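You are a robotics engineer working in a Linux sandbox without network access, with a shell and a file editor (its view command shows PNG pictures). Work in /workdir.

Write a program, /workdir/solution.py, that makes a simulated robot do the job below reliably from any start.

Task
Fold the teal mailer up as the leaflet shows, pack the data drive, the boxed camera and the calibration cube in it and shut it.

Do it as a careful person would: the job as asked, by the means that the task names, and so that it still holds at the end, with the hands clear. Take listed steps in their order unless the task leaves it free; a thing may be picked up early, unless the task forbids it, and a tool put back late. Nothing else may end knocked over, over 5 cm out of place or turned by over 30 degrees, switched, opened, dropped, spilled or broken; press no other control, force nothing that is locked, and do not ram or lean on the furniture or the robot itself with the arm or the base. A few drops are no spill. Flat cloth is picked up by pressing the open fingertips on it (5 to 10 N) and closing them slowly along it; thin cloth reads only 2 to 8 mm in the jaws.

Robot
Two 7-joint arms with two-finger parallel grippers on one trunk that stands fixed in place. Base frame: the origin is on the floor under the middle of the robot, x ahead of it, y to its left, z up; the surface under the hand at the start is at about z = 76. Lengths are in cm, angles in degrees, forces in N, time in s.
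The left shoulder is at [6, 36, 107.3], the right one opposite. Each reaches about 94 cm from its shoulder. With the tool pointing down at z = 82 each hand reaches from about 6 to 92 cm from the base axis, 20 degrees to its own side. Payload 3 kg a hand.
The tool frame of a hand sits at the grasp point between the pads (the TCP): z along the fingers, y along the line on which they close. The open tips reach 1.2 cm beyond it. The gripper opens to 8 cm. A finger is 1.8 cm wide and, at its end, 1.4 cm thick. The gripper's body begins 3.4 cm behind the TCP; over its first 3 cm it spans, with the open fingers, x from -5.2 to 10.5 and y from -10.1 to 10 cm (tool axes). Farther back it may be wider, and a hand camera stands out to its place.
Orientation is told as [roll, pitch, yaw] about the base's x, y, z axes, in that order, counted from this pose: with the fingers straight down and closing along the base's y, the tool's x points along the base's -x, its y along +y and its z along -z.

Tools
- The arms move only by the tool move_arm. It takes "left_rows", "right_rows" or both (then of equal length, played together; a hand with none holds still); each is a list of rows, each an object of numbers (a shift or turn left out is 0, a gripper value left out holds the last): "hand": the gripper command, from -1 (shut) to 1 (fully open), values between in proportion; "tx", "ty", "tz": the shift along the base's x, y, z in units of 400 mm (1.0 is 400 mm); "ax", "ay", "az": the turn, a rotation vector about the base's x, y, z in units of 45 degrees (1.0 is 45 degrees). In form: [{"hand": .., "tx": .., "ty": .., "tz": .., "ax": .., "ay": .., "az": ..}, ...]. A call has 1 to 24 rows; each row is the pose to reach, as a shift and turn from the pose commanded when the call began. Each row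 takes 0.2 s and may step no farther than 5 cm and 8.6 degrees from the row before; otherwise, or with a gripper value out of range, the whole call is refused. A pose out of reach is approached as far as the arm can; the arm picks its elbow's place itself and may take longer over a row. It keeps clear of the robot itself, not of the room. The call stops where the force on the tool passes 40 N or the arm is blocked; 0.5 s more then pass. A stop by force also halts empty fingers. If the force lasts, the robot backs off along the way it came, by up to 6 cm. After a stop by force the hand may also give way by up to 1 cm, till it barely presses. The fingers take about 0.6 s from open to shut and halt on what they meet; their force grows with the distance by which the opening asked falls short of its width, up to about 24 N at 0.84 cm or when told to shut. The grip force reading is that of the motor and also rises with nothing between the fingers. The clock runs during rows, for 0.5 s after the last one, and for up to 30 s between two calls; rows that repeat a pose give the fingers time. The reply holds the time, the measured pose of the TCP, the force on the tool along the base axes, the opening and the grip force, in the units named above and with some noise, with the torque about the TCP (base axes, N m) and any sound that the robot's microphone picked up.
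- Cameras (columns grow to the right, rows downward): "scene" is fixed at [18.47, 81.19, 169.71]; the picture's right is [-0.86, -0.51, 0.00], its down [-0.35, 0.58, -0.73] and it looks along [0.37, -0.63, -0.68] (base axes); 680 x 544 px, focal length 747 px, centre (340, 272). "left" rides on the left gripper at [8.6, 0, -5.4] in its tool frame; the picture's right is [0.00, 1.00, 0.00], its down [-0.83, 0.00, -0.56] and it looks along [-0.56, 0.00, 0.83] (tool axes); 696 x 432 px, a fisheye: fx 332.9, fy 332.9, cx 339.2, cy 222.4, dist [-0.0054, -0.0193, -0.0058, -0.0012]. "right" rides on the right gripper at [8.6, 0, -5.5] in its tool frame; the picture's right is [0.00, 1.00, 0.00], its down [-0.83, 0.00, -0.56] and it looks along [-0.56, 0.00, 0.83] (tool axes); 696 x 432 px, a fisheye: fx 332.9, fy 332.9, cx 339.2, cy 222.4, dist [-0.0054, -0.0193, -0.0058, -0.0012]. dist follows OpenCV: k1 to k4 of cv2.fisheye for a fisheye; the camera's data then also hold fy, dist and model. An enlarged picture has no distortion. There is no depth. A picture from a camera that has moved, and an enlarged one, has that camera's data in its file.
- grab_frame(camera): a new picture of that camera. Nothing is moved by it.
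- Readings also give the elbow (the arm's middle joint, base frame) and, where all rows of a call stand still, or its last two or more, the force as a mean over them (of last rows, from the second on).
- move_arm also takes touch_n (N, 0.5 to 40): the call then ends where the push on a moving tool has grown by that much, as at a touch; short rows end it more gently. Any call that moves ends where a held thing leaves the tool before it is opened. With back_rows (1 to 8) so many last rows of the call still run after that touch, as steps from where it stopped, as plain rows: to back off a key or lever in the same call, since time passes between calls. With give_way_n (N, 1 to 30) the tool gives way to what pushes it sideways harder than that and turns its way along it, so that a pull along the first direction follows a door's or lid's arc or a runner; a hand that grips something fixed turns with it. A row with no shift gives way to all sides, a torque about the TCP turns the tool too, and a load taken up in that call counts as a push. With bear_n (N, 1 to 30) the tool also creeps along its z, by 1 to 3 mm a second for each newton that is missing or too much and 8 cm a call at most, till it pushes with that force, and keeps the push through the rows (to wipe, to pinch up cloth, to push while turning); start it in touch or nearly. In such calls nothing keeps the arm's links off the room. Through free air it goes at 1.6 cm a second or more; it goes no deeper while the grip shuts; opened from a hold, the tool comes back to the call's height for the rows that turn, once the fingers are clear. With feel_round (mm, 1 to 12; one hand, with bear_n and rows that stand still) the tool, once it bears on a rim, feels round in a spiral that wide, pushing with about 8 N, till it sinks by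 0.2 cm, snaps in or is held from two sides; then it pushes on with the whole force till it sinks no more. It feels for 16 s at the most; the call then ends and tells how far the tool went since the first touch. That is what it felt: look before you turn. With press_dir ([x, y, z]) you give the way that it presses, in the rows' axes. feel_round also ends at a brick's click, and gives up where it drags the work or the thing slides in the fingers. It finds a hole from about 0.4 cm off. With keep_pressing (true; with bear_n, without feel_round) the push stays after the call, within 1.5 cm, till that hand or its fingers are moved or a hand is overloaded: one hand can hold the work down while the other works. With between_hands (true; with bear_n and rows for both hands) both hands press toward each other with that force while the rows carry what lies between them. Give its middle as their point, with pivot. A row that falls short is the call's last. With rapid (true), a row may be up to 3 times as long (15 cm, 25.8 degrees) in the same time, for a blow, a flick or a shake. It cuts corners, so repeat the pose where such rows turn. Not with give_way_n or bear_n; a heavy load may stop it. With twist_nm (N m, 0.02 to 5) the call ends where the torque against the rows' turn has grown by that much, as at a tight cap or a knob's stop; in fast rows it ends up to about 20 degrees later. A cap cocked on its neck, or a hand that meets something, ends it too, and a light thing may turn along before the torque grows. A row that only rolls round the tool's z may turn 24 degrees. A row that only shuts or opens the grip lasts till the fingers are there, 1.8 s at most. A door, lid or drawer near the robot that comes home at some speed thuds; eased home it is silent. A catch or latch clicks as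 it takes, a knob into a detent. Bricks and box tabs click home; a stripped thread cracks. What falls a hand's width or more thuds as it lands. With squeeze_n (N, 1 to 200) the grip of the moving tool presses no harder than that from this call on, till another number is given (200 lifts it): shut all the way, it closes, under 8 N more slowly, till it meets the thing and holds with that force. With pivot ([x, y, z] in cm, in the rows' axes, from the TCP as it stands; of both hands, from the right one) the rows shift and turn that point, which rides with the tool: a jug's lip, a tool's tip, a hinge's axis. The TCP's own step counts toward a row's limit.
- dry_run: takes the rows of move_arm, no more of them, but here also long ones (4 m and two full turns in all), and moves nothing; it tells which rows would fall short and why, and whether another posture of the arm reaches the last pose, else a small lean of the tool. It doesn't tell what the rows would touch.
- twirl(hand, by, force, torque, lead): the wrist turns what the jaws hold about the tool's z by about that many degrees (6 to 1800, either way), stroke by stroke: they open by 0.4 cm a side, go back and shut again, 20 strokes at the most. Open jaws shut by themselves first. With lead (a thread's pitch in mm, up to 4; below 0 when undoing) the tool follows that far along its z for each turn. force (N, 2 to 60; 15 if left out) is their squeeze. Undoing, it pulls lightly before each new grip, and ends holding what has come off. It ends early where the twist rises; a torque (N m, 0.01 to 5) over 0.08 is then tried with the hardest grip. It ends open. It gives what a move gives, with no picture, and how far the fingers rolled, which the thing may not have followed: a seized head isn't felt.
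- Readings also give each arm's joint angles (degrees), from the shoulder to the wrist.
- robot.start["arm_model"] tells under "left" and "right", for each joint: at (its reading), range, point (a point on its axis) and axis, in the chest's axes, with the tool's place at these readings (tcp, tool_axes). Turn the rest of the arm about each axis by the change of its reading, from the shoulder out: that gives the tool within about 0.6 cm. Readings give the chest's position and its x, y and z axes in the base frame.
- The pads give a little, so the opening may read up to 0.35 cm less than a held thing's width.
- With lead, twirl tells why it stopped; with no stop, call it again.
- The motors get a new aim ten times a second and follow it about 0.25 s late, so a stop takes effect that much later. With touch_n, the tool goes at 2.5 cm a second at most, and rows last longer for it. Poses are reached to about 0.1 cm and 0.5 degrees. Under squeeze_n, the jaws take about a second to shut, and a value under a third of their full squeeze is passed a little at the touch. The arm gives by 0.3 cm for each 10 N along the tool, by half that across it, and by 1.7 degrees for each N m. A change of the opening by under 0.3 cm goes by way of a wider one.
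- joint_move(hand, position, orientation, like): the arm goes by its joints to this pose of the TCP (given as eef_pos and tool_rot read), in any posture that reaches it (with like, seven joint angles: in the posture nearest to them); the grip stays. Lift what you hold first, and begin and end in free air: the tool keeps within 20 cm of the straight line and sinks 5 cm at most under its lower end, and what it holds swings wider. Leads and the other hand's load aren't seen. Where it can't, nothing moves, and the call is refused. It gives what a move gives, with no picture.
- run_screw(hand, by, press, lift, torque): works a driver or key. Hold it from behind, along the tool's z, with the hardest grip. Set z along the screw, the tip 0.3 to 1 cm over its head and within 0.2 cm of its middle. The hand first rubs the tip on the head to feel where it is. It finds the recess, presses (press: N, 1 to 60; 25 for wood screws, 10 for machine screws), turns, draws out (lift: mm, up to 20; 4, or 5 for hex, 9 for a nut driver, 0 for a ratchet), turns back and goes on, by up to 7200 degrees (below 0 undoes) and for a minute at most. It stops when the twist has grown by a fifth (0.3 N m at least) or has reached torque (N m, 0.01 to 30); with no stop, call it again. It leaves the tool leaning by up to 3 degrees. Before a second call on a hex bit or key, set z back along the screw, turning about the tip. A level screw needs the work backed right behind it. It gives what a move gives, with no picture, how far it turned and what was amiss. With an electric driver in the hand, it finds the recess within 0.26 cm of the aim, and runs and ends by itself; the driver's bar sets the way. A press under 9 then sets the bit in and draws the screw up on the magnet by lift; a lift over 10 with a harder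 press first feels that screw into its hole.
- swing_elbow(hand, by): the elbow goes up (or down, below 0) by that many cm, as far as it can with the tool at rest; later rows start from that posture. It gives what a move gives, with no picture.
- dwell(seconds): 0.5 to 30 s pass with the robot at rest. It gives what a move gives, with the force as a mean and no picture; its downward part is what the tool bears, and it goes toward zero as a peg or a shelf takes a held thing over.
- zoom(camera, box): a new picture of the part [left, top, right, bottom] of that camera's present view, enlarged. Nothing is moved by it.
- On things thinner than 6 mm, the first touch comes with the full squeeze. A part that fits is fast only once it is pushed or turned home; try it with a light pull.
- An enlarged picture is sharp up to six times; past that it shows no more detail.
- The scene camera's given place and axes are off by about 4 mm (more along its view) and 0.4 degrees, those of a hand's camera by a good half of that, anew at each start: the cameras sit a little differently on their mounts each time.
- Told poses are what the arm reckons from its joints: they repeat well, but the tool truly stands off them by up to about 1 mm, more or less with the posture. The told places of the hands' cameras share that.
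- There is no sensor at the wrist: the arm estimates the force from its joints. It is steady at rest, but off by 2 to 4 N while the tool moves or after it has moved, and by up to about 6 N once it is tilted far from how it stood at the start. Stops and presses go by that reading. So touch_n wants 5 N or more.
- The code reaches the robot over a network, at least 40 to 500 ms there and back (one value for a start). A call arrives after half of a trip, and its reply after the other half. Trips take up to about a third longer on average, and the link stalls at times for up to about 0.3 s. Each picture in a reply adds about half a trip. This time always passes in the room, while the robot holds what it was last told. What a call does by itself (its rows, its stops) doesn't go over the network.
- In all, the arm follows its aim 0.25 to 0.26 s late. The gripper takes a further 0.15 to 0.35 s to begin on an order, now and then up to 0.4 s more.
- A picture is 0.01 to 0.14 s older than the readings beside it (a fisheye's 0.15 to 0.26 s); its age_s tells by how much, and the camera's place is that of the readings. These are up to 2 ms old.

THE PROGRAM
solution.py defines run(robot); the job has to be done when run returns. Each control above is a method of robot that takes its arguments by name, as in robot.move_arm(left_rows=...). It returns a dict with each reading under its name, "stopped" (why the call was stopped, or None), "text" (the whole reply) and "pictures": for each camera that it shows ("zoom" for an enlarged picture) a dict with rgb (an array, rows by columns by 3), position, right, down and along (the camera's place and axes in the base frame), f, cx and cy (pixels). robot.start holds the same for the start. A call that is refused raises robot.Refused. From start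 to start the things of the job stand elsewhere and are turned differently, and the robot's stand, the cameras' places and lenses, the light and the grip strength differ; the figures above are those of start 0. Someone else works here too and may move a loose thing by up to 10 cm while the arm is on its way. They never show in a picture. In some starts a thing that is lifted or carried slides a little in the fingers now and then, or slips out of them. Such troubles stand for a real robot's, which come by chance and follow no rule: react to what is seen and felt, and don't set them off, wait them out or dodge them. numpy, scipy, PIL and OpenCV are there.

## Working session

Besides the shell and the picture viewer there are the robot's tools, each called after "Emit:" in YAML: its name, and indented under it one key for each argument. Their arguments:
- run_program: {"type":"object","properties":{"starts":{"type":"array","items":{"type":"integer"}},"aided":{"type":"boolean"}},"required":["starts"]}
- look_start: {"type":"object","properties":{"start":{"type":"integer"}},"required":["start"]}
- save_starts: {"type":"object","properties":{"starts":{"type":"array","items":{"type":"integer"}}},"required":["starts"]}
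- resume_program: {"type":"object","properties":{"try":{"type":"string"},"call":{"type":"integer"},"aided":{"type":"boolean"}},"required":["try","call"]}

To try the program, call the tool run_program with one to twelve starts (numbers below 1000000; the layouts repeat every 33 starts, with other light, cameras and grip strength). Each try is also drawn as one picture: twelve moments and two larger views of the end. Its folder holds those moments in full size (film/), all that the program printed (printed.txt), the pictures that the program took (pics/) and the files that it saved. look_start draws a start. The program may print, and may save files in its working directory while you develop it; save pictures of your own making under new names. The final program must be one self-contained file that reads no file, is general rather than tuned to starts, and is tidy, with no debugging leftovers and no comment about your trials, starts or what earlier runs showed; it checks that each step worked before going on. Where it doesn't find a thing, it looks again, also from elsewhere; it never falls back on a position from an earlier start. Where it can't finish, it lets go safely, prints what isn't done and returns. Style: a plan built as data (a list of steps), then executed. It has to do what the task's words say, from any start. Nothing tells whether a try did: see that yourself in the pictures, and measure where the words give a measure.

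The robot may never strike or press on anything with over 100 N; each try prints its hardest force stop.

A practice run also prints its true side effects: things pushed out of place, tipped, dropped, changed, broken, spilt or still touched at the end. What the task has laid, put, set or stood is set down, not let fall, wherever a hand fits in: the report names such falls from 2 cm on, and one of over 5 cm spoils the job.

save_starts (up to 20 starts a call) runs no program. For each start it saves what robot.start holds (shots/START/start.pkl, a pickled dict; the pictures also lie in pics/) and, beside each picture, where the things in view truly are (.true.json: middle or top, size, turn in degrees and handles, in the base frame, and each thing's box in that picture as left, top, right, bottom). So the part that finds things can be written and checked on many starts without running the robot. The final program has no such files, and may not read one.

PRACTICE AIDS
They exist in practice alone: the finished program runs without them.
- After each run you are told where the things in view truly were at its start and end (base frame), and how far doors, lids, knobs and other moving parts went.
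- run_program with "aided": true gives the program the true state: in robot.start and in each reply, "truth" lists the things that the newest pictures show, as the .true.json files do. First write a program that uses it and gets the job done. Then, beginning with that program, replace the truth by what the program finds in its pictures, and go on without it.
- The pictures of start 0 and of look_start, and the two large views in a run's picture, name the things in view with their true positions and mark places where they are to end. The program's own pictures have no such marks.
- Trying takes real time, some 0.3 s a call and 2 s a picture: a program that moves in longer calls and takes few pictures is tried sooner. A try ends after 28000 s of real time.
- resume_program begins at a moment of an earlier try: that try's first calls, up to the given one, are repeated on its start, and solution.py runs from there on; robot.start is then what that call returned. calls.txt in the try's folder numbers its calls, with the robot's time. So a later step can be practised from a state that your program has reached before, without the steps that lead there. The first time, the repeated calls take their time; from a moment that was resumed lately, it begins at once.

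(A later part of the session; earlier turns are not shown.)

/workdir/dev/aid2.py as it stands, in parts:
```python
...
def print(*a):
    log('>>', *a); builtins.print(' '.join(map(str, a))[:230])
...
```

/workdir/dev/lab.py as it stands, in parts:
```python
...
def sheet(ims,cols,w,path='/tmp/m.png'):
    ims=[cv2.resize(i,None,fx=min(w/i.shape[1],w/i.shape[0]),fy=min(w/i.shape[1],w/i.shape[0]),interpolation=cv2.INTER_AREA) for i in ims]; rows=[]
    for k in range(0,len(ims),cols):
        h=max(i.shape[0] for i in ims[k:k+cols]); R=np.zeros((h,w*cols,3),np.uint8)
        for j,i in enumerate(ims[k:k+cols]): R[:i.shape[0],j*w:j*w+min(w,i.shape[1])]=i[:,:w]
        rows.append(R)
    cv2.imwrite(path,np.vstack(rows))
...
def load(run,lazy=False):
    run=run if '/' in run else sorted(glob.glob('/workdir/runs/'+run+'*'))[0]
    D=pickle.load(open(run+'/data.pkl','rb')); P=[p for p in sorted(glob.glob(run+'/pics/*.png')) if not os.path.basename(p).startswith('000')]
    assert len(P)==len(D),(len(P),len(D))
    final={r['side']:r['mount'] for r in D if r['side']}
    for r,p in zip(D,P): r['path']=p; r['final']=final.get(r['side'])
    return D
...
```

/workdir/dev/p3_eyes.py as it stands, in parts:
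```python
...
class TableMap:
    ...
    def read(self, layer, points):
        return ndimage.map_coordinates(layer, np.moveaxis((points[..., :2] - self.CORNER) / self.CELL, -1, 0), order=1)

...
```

```bash
cd /workdir/dev; OMP_NUM_THREADS=1 python tm.py plain bad 066_start49 066_start45 | cut -c1-170; python - <<'EOF'
exec(open('/workdir/dev/lab.py').read())
for n in range(20): 
    S=pickle.load(open(f'/workdir/shots/{n}/start.pkl','rb')); print(np.round(S['left_eef_pos']),np.round(S['right_eef_pos']),end='; ') if n%3==0 else 0
D=load('066_start39'); ims=[cv2.imread(r['path'])[60:,120:560] for r in D if r['by'][0]=='pick' or r['by'][1]=='pick' if 'camera' in r['step']]
print(len(ims)); ims=[ims[1],ims[-1]]
D=load('066_start49'); 
for r in D:
    if r['by'][1]=='look' and ('stand the back' in r['step'] or 'break' in r['step']): ims.append(cv2.imread(r['path'])[:372,120:560])
sheet(ims[:4],4,330)
EOF
```

```text
start49 [9] break the creases of t d0.43,0.10,0.2 F52-5.2 B29+3.2 Lid-0-2.8 Lo0+8.2 sup0.80 1.1s <<<
start49 [10] stand the front wall u d0.46,0.17,-0.1 F87-3.1 B28+4.4 Lid-0-4.2 Lfe-10+10.5 Lo0+9.9 Rfe-10+10.5 sup0.74 1.0s <<<
start49 [11] stand the back wall up d0.12,0.10,-0.1 F86-0.5 B87+10.9 Lid8-17.5 Lfe-10+10.5 Lbe0-14.1 Rfe-10+10.5 sup0.58 4.5s <<<
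start49 [12, 13, 14] fold the right back ea d99.13,-0.25,-0.2 F86-0.5 B87+10.9 Lid8-17.5 Lfe-10+10.5 Rfe-10+10.5 sup0.00 11.3s <<<
start49 [15, 16, 17] fold the right back ea d0.10,-0.01,-0.4 F86-0.5 B87+16.6 Lid8-22.5 Lfe-10+10.5 Rfe-10+10.5 sup0.50 11.2s <<<
start49 [18, 19] fold the right back ea d0.13,-0.04,-0.4 F86-0.8 B87+16.9 Lid8-19.4 Lfe-10+10.5 Rfe-10+10.5 sup0.52 8.1s <<<
start49 [28] bring the back wall up d0.13,0.08,0.0 F83-0.1 B87+2.5 Lid8-4.4 sup0.69 4.5s <<<
start49 [29, 30] fold the left side wal d0.10,0.01,-0.2 F83-0.0 B87+5.3 Lid8-8.2 sup0.77 5.2s <<<
start49 [51, 52] pack the boxed camera  d0.17,-0.02,-0.6 F88-0.4 B86-1.8 Lid7+2.8 sup0.67 8.1s <<<
start49 [59, 60] pack the calibration c d0.14,-0.00,-0.5 F88-0.3 B86-1.8 Lid7+2.7 sup0.71 1.6s <<<
start45 [35, 36, 37] fold the left side wal d-0.02,0.00,-0.1 F85+0.9 B81+2.1 Lid14-3.0 Lo0+0.9 sup0.77 3.0s <<<
start45 [38, 39] fold the left side wal d-0.03,0.03,-0.0 F85+0.9 B81+6.7 Lid14+2.8 Lo0+0.2 sup0.54 10.0s <<<
12 of 43
[ 62.  12. 100.] [ 48. -34. 108.]; [ 50.  31. 104.] [ 64. -18. 101.]; [ 53.  13. 109.] [ 55. -36.  99.]; [ 60.  19. 106.] [ 44. -29. 105.]; [ 56.  38. 105.] [ 63. -18. 101.]; [ 53.  10. 110.] [ 41. -31. 103.]; [ 52.  23. 100.] [ 54. -22. 100.]; 6
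```

View /tmp/m.png

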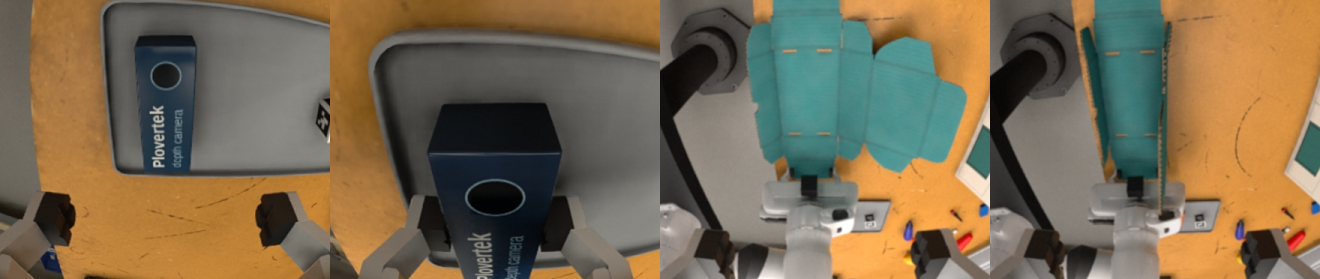

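```bash
cd /workdir/dev; wc p*.py aid2.py; cat b.sh; cat p4_job.py
```

```text
  165   727  5315 p0_geo.py
  218  1367 11753 p1_arm.py
  176  1152  9089 p2_see.py
  358  2221 18424 p3_eyes.py
  698  4175 34073 p4_job.py
   67   337  2822 p5_plan.py
  141  1176  9415 aid2.py
 1823 11155 90891 total
#!/bin/bash
# b.sh truth|own|final [extra files]
cd /workdir/dev; m=$1; shift
cat p0_geo.py p1_arm.py p2_see.py p3_eyes.py p4_job.py p5_plan.py > ../solution.py
if [ $m != final ]; then
  if [ $m = truth ]; then echo "TRUTH = True" >> ../solution.py; else echo "TRUTH = False" >> ../solution.py; fi
  cat aid2.py "$@" >> ../solution.py
fi
python -m py_compile ../solution.py


# ---------------------------------------------------------------- the work

class Bench:
    """What is known of the mailer, and moves given in its axes."""

    def __init__(self, robot):
        self.arms = Arms(robot)
        self.eyes = Eyes(robot, self.arms)
        self.frame, self.bend = None, dict.fromkeys(CREASES, 0.0)
        self.map = self.place = self.holder = None
        self.attempt = 0
        self.resting, self.views, self.things, self.clicks_before = set(), [], {}, {}

    def world(self, stops):
        return [(self.frame @ stop[0], stop[1]) if isinstance(stop, tuple) else self.frame @ stop for stop in stops]

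    def go(self, side, *stops, **options):
        self.go_both({side: stops}, **options)

    def go_both(self, paths, **options):
        self.resting -= set(paths)
        self.arms.move_both({side: self.world(stops) for side, stops in paths.items()}, **options)

    def at(self, side):
        return inv(self.frame) @ self.arms.aim[side]

    def prepare(self, side, *stops, beside=()):
        self.arms.prepare(side, self.world(stops), self.world(beside))

    def touch_down(self, side, depth, force=8.0, step=0.3):
        require(self.arms.touch(side, shift(0, 0, -depth) @ self.arms.aim[side], force, step),
                "the hand did not meet the card")

    def pinch(self, side):
        require(0.1 < self.arms.jaws(side, 0) < 0.6, "the jaws did not close on the card")

    def vantage(self, side, target, attitude, height):
        """A pose within reach, in the base frame, from which the hand's camera sees the target."""
        sight = attitude[:3, :3] @ (-sin(22), 0, cos(22))
        pose, link = put(attitude, target + sight * height / sight[2], LENS), self.arms.links[side]
        while link.spare(pose) < 3:
            pose = shift(*unit(link.shoulder - pose[:3, 3])[:2], 0) @ pose
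        return pose

    def lookout(self, side):
        """The pose, high beside the mailer, from which a hand looks at it and sets out."""
        attitude = rz(heading(self.frame)) @ along_u(side, 8)
        return inv(self.frame) @ self.vantage(side, apply(self.frame, (3, 0, 6)), attitude, 36)

    def aside(self, side):
        pose = put(along_u(side, 10), (-2, side * 27, 22))
        return shift(max(0, 48 - (self.frame @ pose)[0, 3]), 0, 0) @ pose

    def rest(self, *sides):
        paths = {side: [(self.lookout(side), OPEN)] * 3 for side in sides if side not in self.resting}
        if paths:
            self.go_both(paths)
        self.resting |= set(sides)

    def look(self, *creases):
        """Measures the mailer's place and these creases with the free hands' cameras."""
        for _ in range(3):
            sides = [side for side in NAME if side != self.holder]
            self.rest(*sides)
            views = self.views = [self.eyes.grab(side) for side in sides]
            state = self.eyes.measure(views, self.frame, self.bend, creases)
            if state:
                self.frame, self.bend = state
                return
            if self.holder:
                self.unhold()
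            else:
                self.frame = self.eyes.search(views + [self.eyes.grab()], self.bend, *ANYWHERE)
                self.resting.clear()
        raise Trouble("the mailer was not recognised")

    def survey(self):
        """Finds the blank, calibrates the hands' cameras on it and maps the table."""
        self.frame = self.eyes.search([self.eyes.grab(side) for side in (LEFT, RIGHT, None)], {}, *ANYWHERE)
        views = []
        for side in NAME:
            front = self.vantage(side, apply(self.frame, (6, 0, 0)), rz(heading(self.frame) / 2) @ DOWN, 44)
            self.go(-side, self.aside(-side))
            self.go(side, *[(inv(self.frame) @ front, OPEN)] * 3)
            views.append(self.eyes.grab(side))
            self.rest(side)
        self.rest(*NAME)
        views += [self.eyes.grab(side) for side in NAME]
        self.frame = self.eyes.calibrate(views, self.eyes.search(views, {}, *ANYWHERE))
        require(min(self.eyes.support([view], self.frame, {}) for view in views) > 0.7, "the blank was not found")
        self.map = TableMap(views, self.frame)

    def glance(self, side):
        """Just before a touch: makes sure that the mailer is still where it was seen."""
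        self.go(side, *[self.at(side)] * 2)
        require(self.eyes.confirms(self.eyes.grab(side), self.frame, self.bend), "the mailer has been moved")

    def press(self, side, attitude, u, v, force, beside=()):
        """Holds the flat card down on the table."""
        spot = put(attitude, (u, v, CARD + HALF_PAD * abs(attitude[2, 0]) + 0.8))
        over = shift(0, side * 2, 12) @ spot
        self.prepare(side, over, spot, beside=beside)
        self.go(side, (over, OPEN))
        self.glance(side)
        self.go(side, spot)
        self.touch_down(side, 2.0)
        self.holder = side
        self.arms.bear(side, force)

    def hold(self, side):
        """Has this hand hold the blank down by the flat side wall on its side."""
        if self.holder != side:
            if self.holder:
                self.unhold()
                self.look()
            others = [put(along_v(-side, 20), (u, side, 9)) for u in (-3, 3)]
            self.press(side, along_u(side, 8), 0, side * 18.2, 20, others)

    def unhold(self):
        if self.holder:
            side, self.holder = self.holder, None
            self.arms.rise(side, 8)
            self.go(side, self.aside(side))
            self.rest(side)

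    def let_go(self):
        """Opens both hands and takes them back and up, from wherever they are."""
        arms, holder, self.holder = self.arms, self.holder, None
        for side in sorted(set(NAME) - self.resting, key=lambda side: side == holder):
            arms.aim[side] = arms.pose(side)
            if arms.aim[side][2, 3] < TABLE + 28:
                arms.play({side: [(arms.aim[side], min(OPEN, max(arms.gap[side], arms.width(side) + 1.5)))]})
                arms.play({side: [arms.aim[side] @ shift(0, 0, -7)]}, step=2)
                arms.play({side: [shift(0, 0, max(0, TABLE + 30 - arms.aim[side][2, 3])) @ arms.aim[side]]})


class Folding(Bench):
    """From the flat blank to the open box."""

    def find_edge(self, side, spot):
        """Creeps along the table up to the front wall's cut edge; tells how far and how high the finger then is."""
        def lowest():
            corners = [(x, y, TIP) for x in (-HALF_PAD, HALF_PAD) for y in (-FINGER, FINGER)]
            return apply(inv(self.frame) @ self.arms.pose(side), corners)[:, 2].min()

        self.go(side, spot(3, 0.8))
        self.touch_down(side, 1.5, 6, 0.15)
        floor = lowest() - CARD
        height, pushes = floor + 0.09, []
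        self.go(side, spot(3, 1.2), spot(-0.7, 1.2), spot(-0.7, height + 0.3), step=2)
        for depth in np.arange(-0.5, 1.5, 0.2):
            self.go(side, *[spot(depth, height)] * 3)
            pushes.append(-self.arms.force(side) @ self.frame[:3, 0])
            if pushes[-1] - pushes[0] > 4:
                return depth + (7 - pushes[-1] + pushes[0]) / 14, height
            height += 0.4 * (0.08 - lowest() + floor)
        raise Trouble("the finger did not meet the blank's edge")

    def tip_base(self):
        """With the lid held down, tips the base up by the front wall, which breaks both their creases."""
        far = self.frame @ put(along_u(RIGHT, 20), (14.2, -4.5, 0.6))
        s = LEFT if self.arms.links[RIGHT].spare(far) > 2 else RIGHT
        lean, v, radius, top = 15 if s == LEFT else 22, s * 2.8, 11.43 + HINGE_U, 66
        hinge, attitude = vec(HINGE_U, 0, CARD / 2), along_u(s, lean)

        def spot(depth, height):
            return put(attitude, (-11.43 + depth - FINGER, v, height + HALF_PAD * sin(lean)))

        def hook(angle, gap=OPEN):
            edge = apply(turn((0, 1, 0), angle, hinge), (-11.43, v, 0))
            return put(along_u(s, lean, -24), edge, (0, -s * gap / 2, TIP - 2.2))

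        def carry(base, front):
            return (turn((0, 1, 0), base, hinge) @ turn((0, 1, 0), front, vec(-HINGE_U, 0, CARD / 2))
                    @ turn((0, 1, 0), -top, hinge) @ hook(top, CARD))

        self.place = self.map.best_place(self.frame, BLANK)
        self.press(-s, along_u(-s, 20), 14.2, -s * 4.5, 24, [hook(45), hook(top)])
        self.prepare(s, spot(3, 6), spot(0, 0), spot(8, 15), hook(12), hook(40), hook(top),
                     carry(top - 20, 28), carry(20, 63), carry(0, 90))
        first = 12
        if self.bend["back"] < 8:
            self.go(s, (spot(3, 6), 0.0))
            depth, height = self.find_edge(s, spot)

            def arc(angle, reach=radius):
                reach -= CARD * sin(angle)
                return spot(depth + radius - reach * cos(angle), height + reach * sin(angle))

            self.go(s, arc(0), arc(0), *[arc(angle) for angle in sweep(0, 60, 3.5)])
            self.go(s, arc(59, radius + 1.5), step=1)
        else:
            first = min(12, self.bend["back"] - 2)
        self.go(s, (shift(-3, 0, 4) @ hook(45), OPEN), shift(-2.5, 0, 4) @ hook(first),
                shift(-2, 0, 0) @ hook(first), hook(first), step=2)
        self.go(s, *[hook(angle) for angle in sweep(first, top, 4)], *[hook(top)] * 2,
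                *[(hook(top, gap), gap) for gap in sweep(OPEN, 1.0, 0.5)], (hook(top, CARD), 0.0))
        self.pinch(s)
        self.arms.wait(8)
        self.go(s, *[carry(base, (top - base) * 1.4) for base in sweep(top, top - 20, 3)])
        self.holder = None
        self.arms.rise(-s, 3)
        self.go(-s, put(along_u(-s, 20), (14, -s * 18, 12)), self.aside(-s))
        self.go(s, *[carry(base, 90 - base * 62 / (top - 20)) for base in sweep(top - 20, 0, 3)])
        self.bend["back"] = 29
        self.drag(s, 48)

    def drag(self, side, set_angle):
        """Slides the mailer to the work place by its pinched front wall, and lets that spring back to its set."""
        grip, springy = self.at(side), set_angle < 70
        self.go(side, shift(0, 0, 0.3) @ grip)
        self.frame, self.bend["front"] = self.place, 89
        self.go_both({side: [shift(0, 0, 0.3) @ grip], -side: [self.aside(-side)]}, step=1.0, swing=2.5)
        self.go(side, grip)
        if springy:
            self.hold(-side)
        self.arms.jaws(side, OPEN if springy else 4)
        self.bend["front"] = set_angle
        self.arms.rise(side, 8)
        self.go(side, self.aside(side))

    def astray(self):
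        off = inv(self.place) @ self.frame
        return np.linalg.norm(off[:2, 3]) > 3.5 or abs(heading(off)) > 7

    def handy(self):
        """Whether the folded box stands at the best place for packing."""
        self.place = self.map.best_place(self.frame, BOX)
        return not self.astray()

    def fetch(self):
        """Takes the mailer by its front wall and brings it to the work place."""
        self.unhold()
        s = max(NAME, key=lambda side: min(self.arms.links[side].spare(frame @ put(along_u(side), (-5.7, 0, 3)))
                                           for frame in (self.frame, self.place)))
        upright = put(along_u(s, 10), (-HINGE_U - 0.1, s * 2.8, 3.3))

        def grip(angle):
            return turn((0, 1, 0), angle - 90, vec(-HINGE_U, 0, CARD / 2)) @ upright

        first = max(60, self.bend["front"])
        over = grip(first) @ shift(0, 0, -9)
        way = [self.aside(s), (over, 4.0 if first > 60 else 6.0)]
        self.go(-s, self.aside(-s))
        self.prepare(s, *way, upright, inv(self.frame) @ self.place @ upright)
        self.go(s, *way)
        self.glance(s)
        self.go(s, grip(first))
        self.pinch(s)
        self.go(s, *[grip(angle) for angle in sweep(first, 90, 5)])
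        self.drag(s, self.bend["front"])

    @staticmethod
    def behind(side, end, reach, v, angle, tilt=0.0, inset=1.9):
        """Open jaws along u whose trailing finger bears from outside on the front (end -1) or back (end 1) wall."""
        r, drop = (reach, 1.9) if angle < 90 else (reach - inset, 0.0)
        point = (end * (HINGE_U + r * cos(angle) + 0.15 * sin(angle)), v,
                 0.15 + r * sin(angle) - 0.15 * cos(angle) - drop)
        return put(along_u(side, 8, tilt), point, (0, end * side * OPEN / 2, TIP))

    def front_wall(self):
        """Folds the front wall far over, so that it springs back to upright."""
        def at(angle):
            return self.behind(LEFT, -1, WALL, -3.5, angle,
                               inset=WALL - np.interp(angle, (90, 120, 160), (4.3, 5.2, 3.2)))

        self.hold(RIGHT)
        first = max(28, self.bend["front"] - 15)
        way = [put(along_u(LEFT, 8), (-8, 8, 18)), shift(0, 0, 7) @ at(first)]
        stroke = [at(first)] + [at(angle) for angle in (*sweep(first, 126, 6), *sweep(126, 159, 4))]
        self.prepare(LEFT, *way, *stroke[::4])
        self.go(LEFT, *way)
        self.go(LEFT, *stroke, step=3)
        self.arms.wait(8)
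        self.go(LEFT, *[at(angle) for angle in sweep(159, 70, 8)], shift(0, 0, 6) @ at(70), way[0])
        self.bend["front"] = 85

    def back_wall(self):
        """Swings the lid over the base and presses the back wall down, so that it springs back to upright."""
        reach = 21.85

        def at(angle, inset=1.9):
            v, tilt = np.interp(angle, (35, 90), (3, -1)), np.interp(angle, (112, 142, 160), (0, 38, 20))
            return self.behind(LEFT, 1, reach, v, angle, tilt, inset)

        self.hold(RIGHT)
        first = max(12, self.bend["back"] + 0.74 * self.bend["lid"] - 8)
        over = shift(0, 0, 7) @ at(first)
        way = [shift(0, 0, max(0, 22 - over[2, 3])) @ over, over]
        stroke = [at(angle) for angle in (first, *sweep(first, 142, 4))]
        stroke += [at(142, inset) for inset in sweep(1.9, reach - 4.4, 1.2)]
        stroke += [at(angle, reach - 4.4) for angle in sweep(142, 156, 2)]
        back = stroke[-21:][::-1] + [at(angle) for angle in sweep(142, 78, 4)]
        self.prepare(LEFT, *way, *stroke[::3])
        self.go(LEFT, *way)
        self.go(LEFT, *stroke, step=3)
        self.arms.wait(8)
        self.go(LEFT, *back, shift(0, 0, 7) @ at(78))
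        self.bend.update({"back": 88, ("back ear", LEFT): -14, ("back ear", RIGHT): -14})

    def ear(self, s, wall):
        """Swings a wall's ear far inward, so that it springs back to square."""
        end, name = 1 if wall == "back" else -1, (wall + " ear", s)
< truncated lines 324-410 >
... 40, opening) for opening in sweep(OPEN, 4.8, 0.5)],
                    *[astride(90, lean, 4.8) for lean in sweep(40, 0, 5)], *map(down, sweep(20, 90, 4)))
        else:
            self.go(-s, *[rolled(angle) @ grip for angle in sweep(0, roll, 4)])
            self.go(s, shift(0, s * 2, -0.5) @ up(0, roll), shift(0, s * 0.5, 0) @ up(0, roll), step=2)
            parts = sweep(0, 1, 0.06)
            self.go_both({s: [up(55 * k, roll * (1 - k)) for k in parts],
                          -s: [rolled(roll * (1 - k)) @ grip for k in parts]})
            self.go(s, *[up(angle) for angle in sweep(55, 90, 5)])
            self.go(s, *[over(angle) for angle in sweep(0, 90, 6)])
            self.go(s, *[down(angle) for angle in sweep(0, 90, 4)])
        self.latch(s)
        self.arms.jaws(-s, 4)
        self.arms.rise(-s, 8)
        self.go_both({side: [self.aside(side)] for side in NAME})
        self.bend = bent_to(self.bend, ("outer", s), 90)
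        self.bend.update({"front": 88, "back": 86, ("front ear", s): 90, ("back ear", s): 90})

    def latch(self, side):
        """Squeezes the double wall and strokes it downward till its tabs click into the base."""
        pinched = self.at(side)
        for _ in range(3):
            self.go(side, pinched)
            self.arms.jaws(side, 0)
            self.arms.jaws(side, 0.85)
            self.go(side, shift(0, 0, 2.9 - pinched[2, 3]) @ pinched, step=0.2)
            self.arms.play({side: [self.arms.aim[side]] * 8}, bear_n=20)
            self.arms.jaws(side, 3)
            self.arms.rise(side, 2)
            if self.clicked(side):
                break
        self.go(side, shift(0, 0, 5) @ pinched)

    def clicked(self, side):
        return self.arms.clicks >= self.clicks_before.get(side, math.inf) + 2

    def doubled(self, side):
        """Whether this side wall was last seen upright, with its inner half down."""
        return self.bend["outer", side] > 82


OVER_WALL = 7.2         # the height of an item's underside as it crosses the wall


class Packing(Folding):
    """From the tray into the box."""

    def find(self, item):
        """Looks for an item where it was last seen, and then from other places."""
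        near = [self.things[item][:2, 3]] if item in self.things else []
        for x, y in near + [(60, -22), (50, -30), (72, -12), (52, 4)]:
            self.resting.discard(RIGHT)
            self.arms.move(RIGHT, *[(self.vantage(RIGHT, vec(x, y, TABLE), DOWN, 36), OPEN)] * 3)
            pose = self.eyes.find(self.eyes.grab(RIGHT), item, (x + 3, y), 24)
            if pose is not None:
                self.things[item] = pose
                return pose
        raise Trouble("the %s was not found" % item.name)

    def way_to_grip(self, item, pose):
        """The turn of the item's axes and the tilt of the tool with which both it and its place are in reach."""
        def cost(choice):
            grip = self.grip_on(item, choice[1])
            ends = pose @ rz(choice[0]) @ grip, self.frame @ shift(*item.route[-1]) @ grip
            spare = min(self.arms.links[RIGHT].spare(end) for end in ends)
            return 40 * max(0, 1.5 - spare) + 5 * choice[1] + abs(wrap(heading(pose) + choice[0] - 10))

        return min(((spin, tilt) for spin in range(0, 360, 90 if item is CUBE else 180) for tilt in (0, 6, 12, 18)),
                   key=cost)

    @staticmethod
    def grip_on(item, tilt):
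        """The tool's pose in the axes of the item, whose origin is the middle of its underside."""
        return put(along_v(RIGHT, 0, -tilt), (-item.behind, 0, item.size[2] - item.depth))

    def holds(self, item):
        return abs(self.arms.width(RIGHT) - item.size[1]) < 0.45

    def pick(self, item):
        """Grips the item; tells the tool's pose in the item's axes, and how its top looks from there."""
        arms, pose = self.arms, self.find(item)
        for attempt in range(4):
            spin, tilt = self.way_to_grip(item, pose)
            grip = self.grip_on(item, tilt)
            over = shift(0, 0, 9) @ pose @ rz(spin) @ grip
            if attempt == 0:
                arms.move(RIGHT, shift(0, 0, 14) @ over)
                arms.prepare(RIGHT, [over, shift(0, 0, -9) @ over, self.frame @ shift(-3, -17, 7) @ grip,
                                     self.frame @ shift(0, 0, 7) @ grip, self.frame @ grip])
            arms.move(RIGHT, *[(over, OPEN)] * 3)
            last, pose = pose, self.eyes.find(self.eyes.grab(RIGHT), item, pose[:2, 3], 11)
            require(pose is not None, "the %s is no longer where it was" % item.name)
            spin += round(wrap(heading(last) - heading(pose)) / 180) * 180
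            self.things[item] = pose
            if np.linalg.norm((pose - last)[:3, 3]) < 1.5:
                break
        goal = pose @ rz(spin) @ grip
        arms.move(RIGHT, (shift(0, 0, 3.2) @ goal, item.size[1] + 1.6))
        require(not arms.touch(RIGHT, goal, 9, 0.5), "a finger met something beside the " + item.name)
        arms.jaws(RIGHT, 0)
        view, pose = self.eyes.grab(RIGHT), arms.pose(RIGHT) @ inv(grip)
        require(self.holds(item) and self.eyes.gripped(view, item, pose @ rz(-spin)),
                "the jaws did not close on the middle of the " + item.name)
        return grip, self.eyes.learn(view, item, pose)

    def seat(self, item, grip, face):
        """The tool's pose in the item's axes, as the hand's camera now shows it."""
        self.go(RIGHT, *[self.at(RIGHT)] * 2)
        view, tool = self.eyes.grab(RIGHT), self.arms.pose(RIGHT)
        pose = self.eyes.held(view, face, tool @ inv(grip))
        require(pose is not None and self.holds(item), "the %s has slid too far in the jaws" % item.name)
        return inv(pose) @ tool

    def lower(self, item, grip, face):
        """Lowers the item into the box, a little to one side if it is blocked; tells the rest of the tool's way."""
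        for side in (0, -1, 1):
            grip = self.seat(item, grip, face)
            route = [shift(*np.multiply(item.leeway, side)) @ self.above_walls(shift(*point) @ grip)
                     for point in ((*item.route[0][:2], OVER_WALL), *item.route)]
            self.go(RIGHT, route[0])
            if not self.arms.touch(RIGHT, self.frame @ route[1], 10, 0.5):
                return route[2:]
            if side == 1 and apply(self.at(RIGHT) @ inv(grip), (0, 0, item.size[2]))[2] < WALL - 0.4:
                return []                   # it rests on another item and is still clear of the lid
            self.go(RIGHT, route[0], step=2)
        raise Trouble("the %s does not go into the box" % item.name)

    def pack(self, item):
        """Carries the item low to the box's side, lifts it over the wall and sets it down inside."""
        self.unhold()
        self.go(LEFT, self.aside(LEFT))
        grip, face = self.pick(item)
        picked = self.at(RIGHT)
        wide, lifted = min(-25.5, picked[1, 3]), shift(0, 0, 3.7) @ picked
        way = [picked, lifted, shift(0, wide - picked[1, 3], 0) @ lifted]
        way += [shift(-3, across, 4.1) @ grip for across in (wide, -17)]
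        try:
            self.go(RIGHT, lifted, step=2)
            self.go(RIGHT, *way[2:], step=3)
            grip = self.seat(item, grip, face)
            way += [shift(u, v, OVER_WALL) @ grip for u, v in ((-3, -14), (-2, item.route[0][1]))]
            self.go(RIGHT, *way[-2:], step=3)
            self.glance(LEFT)
            rest = self.lower(item, grip, face)
        except Trouble:
            self.put_back(item, way)
            raise
        for stop in rest:
            self.go(RIGHT, stop, step=0.6)
        self.arms.jaws(RIGHT, item.size[1] + 0.6)
        self.things[item], down = self.frame @ shift(*item.route[-1]), self.at(RIGHT)
        self.go(RIGHT, shift(0, 0, 6) @ down, shift(-3, 0, 8) @ down, step=2)
        self.go(RIGHT, shift(-8, -4, 22) @ grip)

    @staticmethod
    def above_walls(pose):
        """This pose of the tool, raised if the gripper's body would be down on the walls."""
        return shift(0, 0, max(0, 1.85 + abs(pose[2, 0]) * 2 - apply(pose, (0, 0, TIP))[2])) @ pose

    def put_back(self, item, way):
        """Takes the item back the way that it came and sets it down, if it is still in the jaws."""
        self.arms.aim[RIGHT] = self.arms.pose(RIGHT)
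        if self.holds(item):
            reached = np.argmin([np.linalg.norm((stop - self.at(RIGHT))[:3, 3]) for stop in way[1:]]) + 1
            self.go(RIGHT, *way[reached:0:-1], step=3)
            self.arms.touch(RIGHT, self.frame @ way[0], 8, 0.5)
        self.things[item] = self.arms.pose(RIGHT)

    def packed(self, item):
        """Whether the last look showed the item in the box."""
        poses = (self.eyes.find(view, item, self.frame[:2, 3], 8) for view in self.views)
        return any(pose is not None and (abs(apply(inv(self.frame), pose[:3, 3])[:2]) < (4.5, 7.5)).all()
                   for pose in poses)


class Job(Packing):
    """From the packed box to the shut one."""

    def lid_axes(self, lid):
        """Origin in the middle of the lid's crease, w along the lid, u out of its back."""
        back = self.bend["back"]
        return shift(*apply(unfold({"back": back})["back"], (LID_U, 0, CARD / 2))) @ ry(90 - back - lid)

    def tuck_axes(self, lid, tuck):
        return self.lid_axes(lid) @ shift(0, 0, TUCK_U - LID_U) @ ry(-tuck)

    def tuck_grip(self, side):
        """The pose, in the tuck's axes, that pinches it as near to its middle as the arm reaches."""
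        tuck = self.frame @ self.tuck_axes(self.bend["lid"], self.bend["tuck"])
        for lean, v in ((15, 0), (15, 2.5), (20, 4), (27, 5)):
            grip = put(along_u(side, lean), (0, side * v, 2.4))
            if self.arms.links[side].spare(tuck @ grip) > 2.5:
                break
        return grip

    def wing(self, s):
        """With the other hand holding the lid by its tuck, folds a wing far inward."""
        self.unhold()
        lid = self.lid_axes(self.bend["lid"])
        grip = self.tuck_axes(self.bend["lid"], self.bend["tuck"]) @ self.tuck_grip(-s)

        def at(angle):
            r = np.interp(angle, (0, 80, 100, 125), (3.4, 3.8, 3.2, 3.7))
            ahead = r * sin(angle) - 0.15 * cos(angle)
            gap = min(4.5, ahead + 0.15 + np.interp(angle, (110, 140), (2.0, 0.0))) if angle > 100 else 4.5
            y = np.interp(angle, (82, 98), (gap / 2 + FINGER, gap / 2))
            point = (-ahead, s * (WING_V + r * cos(angle) + 0.15 * sin(angle)), 6.3)
            return lid @ put(along_u(s, 70), point, (-HALF_PAD, -s * y, TIP)), gap

        first = min(self.bend["wing", s], 60) - 20
        start, stroke = at(first)[0], [at(angle) for angle in sweep(first, 158, 6)]
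        way = [self.aside(s), (put(along_u(s, 40), (6, s * 22, 17)), 4.5), shift(0, s * 6, 0) @ start]
        self.go(s, self.aside(s))
        self.prepare(-s, grip @ shift(0, 0, -7), grip)
        self.go(-s, (grip @ shift(0, 0, -7), 4.0))
        self.glance(-s)
        self.go(-s, grip)
        self.pinch(-s)
        self.prepare(s, *way, *stroke[::4])
        self.go(s, *way)
        self.go(s, start, step=2)
        self.go(s, *stroke)
        self.arms.wait(3)
        self.go(s, *[at(angle) for angle in sweep(158, 100, 7)], shift(0, s * 7, 1) @ at(100)[0],
                put(along_u(s, 40), (4, s * 23, 18)), self.aside(s))
        self.arms.jaws(-s, 4)
        self.go(-s, grip @ shift(0, 0, -7))
        self.bend["wing", s] = 91

    def hold_box(self, s):
        """Has this hand bear down on the side wall on its side."""
        if self.holder != s:
            self.unhold()
            spot = put(along_u(s, 40), (0, s * 9.5, 6.15))
            way = [self.aside(s), (shift(0, s * 6, 6) @ spot, 7.0)]
            self.prepare(s, *way, spot)
            self.go(s, *way)
            self.glance(s)
            self.go(s, shift(0, 0, 0.9) @ spot)
            self.touch_down(s, 2.1)
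            self.holder = s
            self.arms.bear(s, 22)

    def tuck(self):
        """Bends the tuck, so that a finger can later turn it under the lid."""
        s = RIGHT
        self.hold_box(-s)
        lid, tuck, grip = self.bend["lid"], self.bend["tuck"], self.tuck_grip(s)

        def at(k):
            return self.tuck_axes(lid - k * lid, tuck + k * (78 - tuck)) @ grip

        away, stroke = shift(0, 0, -5), [at(k) for k in sweep(0, 1, 0.05)]
        self.prepare(s, at(0) @ away, at(0), *stroke[3::4])
        self.go(s, (at(0) @ away, 4.0))
        self.go(s, at(0), step=2)
        self.pinch(s)
        self.go(s, *stroke)
        self.arms.wait(4)
        self.go(s, *[at(k) for k in sweep(1, 0.5, 0.05)])
        self.arms.jaws(s, 4)
        self.go(s, at(0.5) @ away, step=2)
        self.bend["tuck"] = 39

    def shut(self):
        """One finger lowers the lid while the other turns the tuck in behind the front wall."""
        s = RIGHT if self.arms.links[RIGHT].spare(self.frame @ put(along_u(RIGHT), (5, 0, 24))) > 1.5 else LEFT
        self.hold_box(-s)
        gap, attitude = 5.15, along_u(s, 0, -9)

        def lid(angle):
            return shift(5.55, 0, 5.96) @ ry(-angle)

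        def on_tuck(angle, bent, r=3.5):
            outer = FINGER * np.interp(angle + bent, (90, 108), (1, 0))
            point = apply(lid(angle) @ shift(0, 0, TUCK_U - LID_U) @ ry(-bent), (0.15, 0, r + outer * 0.6))
            return put(attitude, point, (0, -s * (gap / 2 + outer), TIP))

        def on_both(angle, bent):
            return min((on_tuck(angle, bent, r) for r in np.arange(1, 4.6, 0.02)),
                       key=lambda pose: abs(apply(inv(lid(angle)) @ pose, (0, s * gap / 2, TIP))[0] - 0.15))

        def on_lid(angle):
            return put(attitude, apply(lid(angle), (0.15, 0, 6.0)), (0, s * 3.5, TIP)), 7.0

        def through(pose, *states):
            return [pose(*(a + k * (b - a))) for a, b in zip(np.array(states), np.array(states[1:]))
                    for k in sweep(0, 1, 4 / max(4, abs(b - a).max()))]

        angle, bent = self.bend["back"] + self.bend["lid"] - 90, self.bend["tuck"]
        first = on_tuck(angle - 8, bent)
        strokes = [through(on_tuck, (angle - 8, bent), (angle + 2, bent), (30, bent + 16), (50, bent + 20), (55, 80)),
                   through(on_both, (55, 85), (55, 112), (62, 112), (72, 104)),
                   [on_lid(72)] * 3 + [on_lid(angle) for angle in sweep(72, 93, 2)]]
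        self.prepare(s, shift(0, 0, 5) @ first, first, *sum(strokes, [])[::4])
        self.go(s, (shift(0, 0, 5) @ first, gap), first)
        for stroke in strokes:
            self.go(s, *stroke)
        self.arms.wait(3)
        self.arms.rise(s, 8)
        self.go(s, self.aside(s))
        self.unhold()
        self.bend.update(back=91, lid=91, tuck=88)

    def is_shut(self):
        """Whether the lid was last seen lying level on the walls."""
        return abs(self.bend["back"] + self.bend["lid"] - 181) < 6
```

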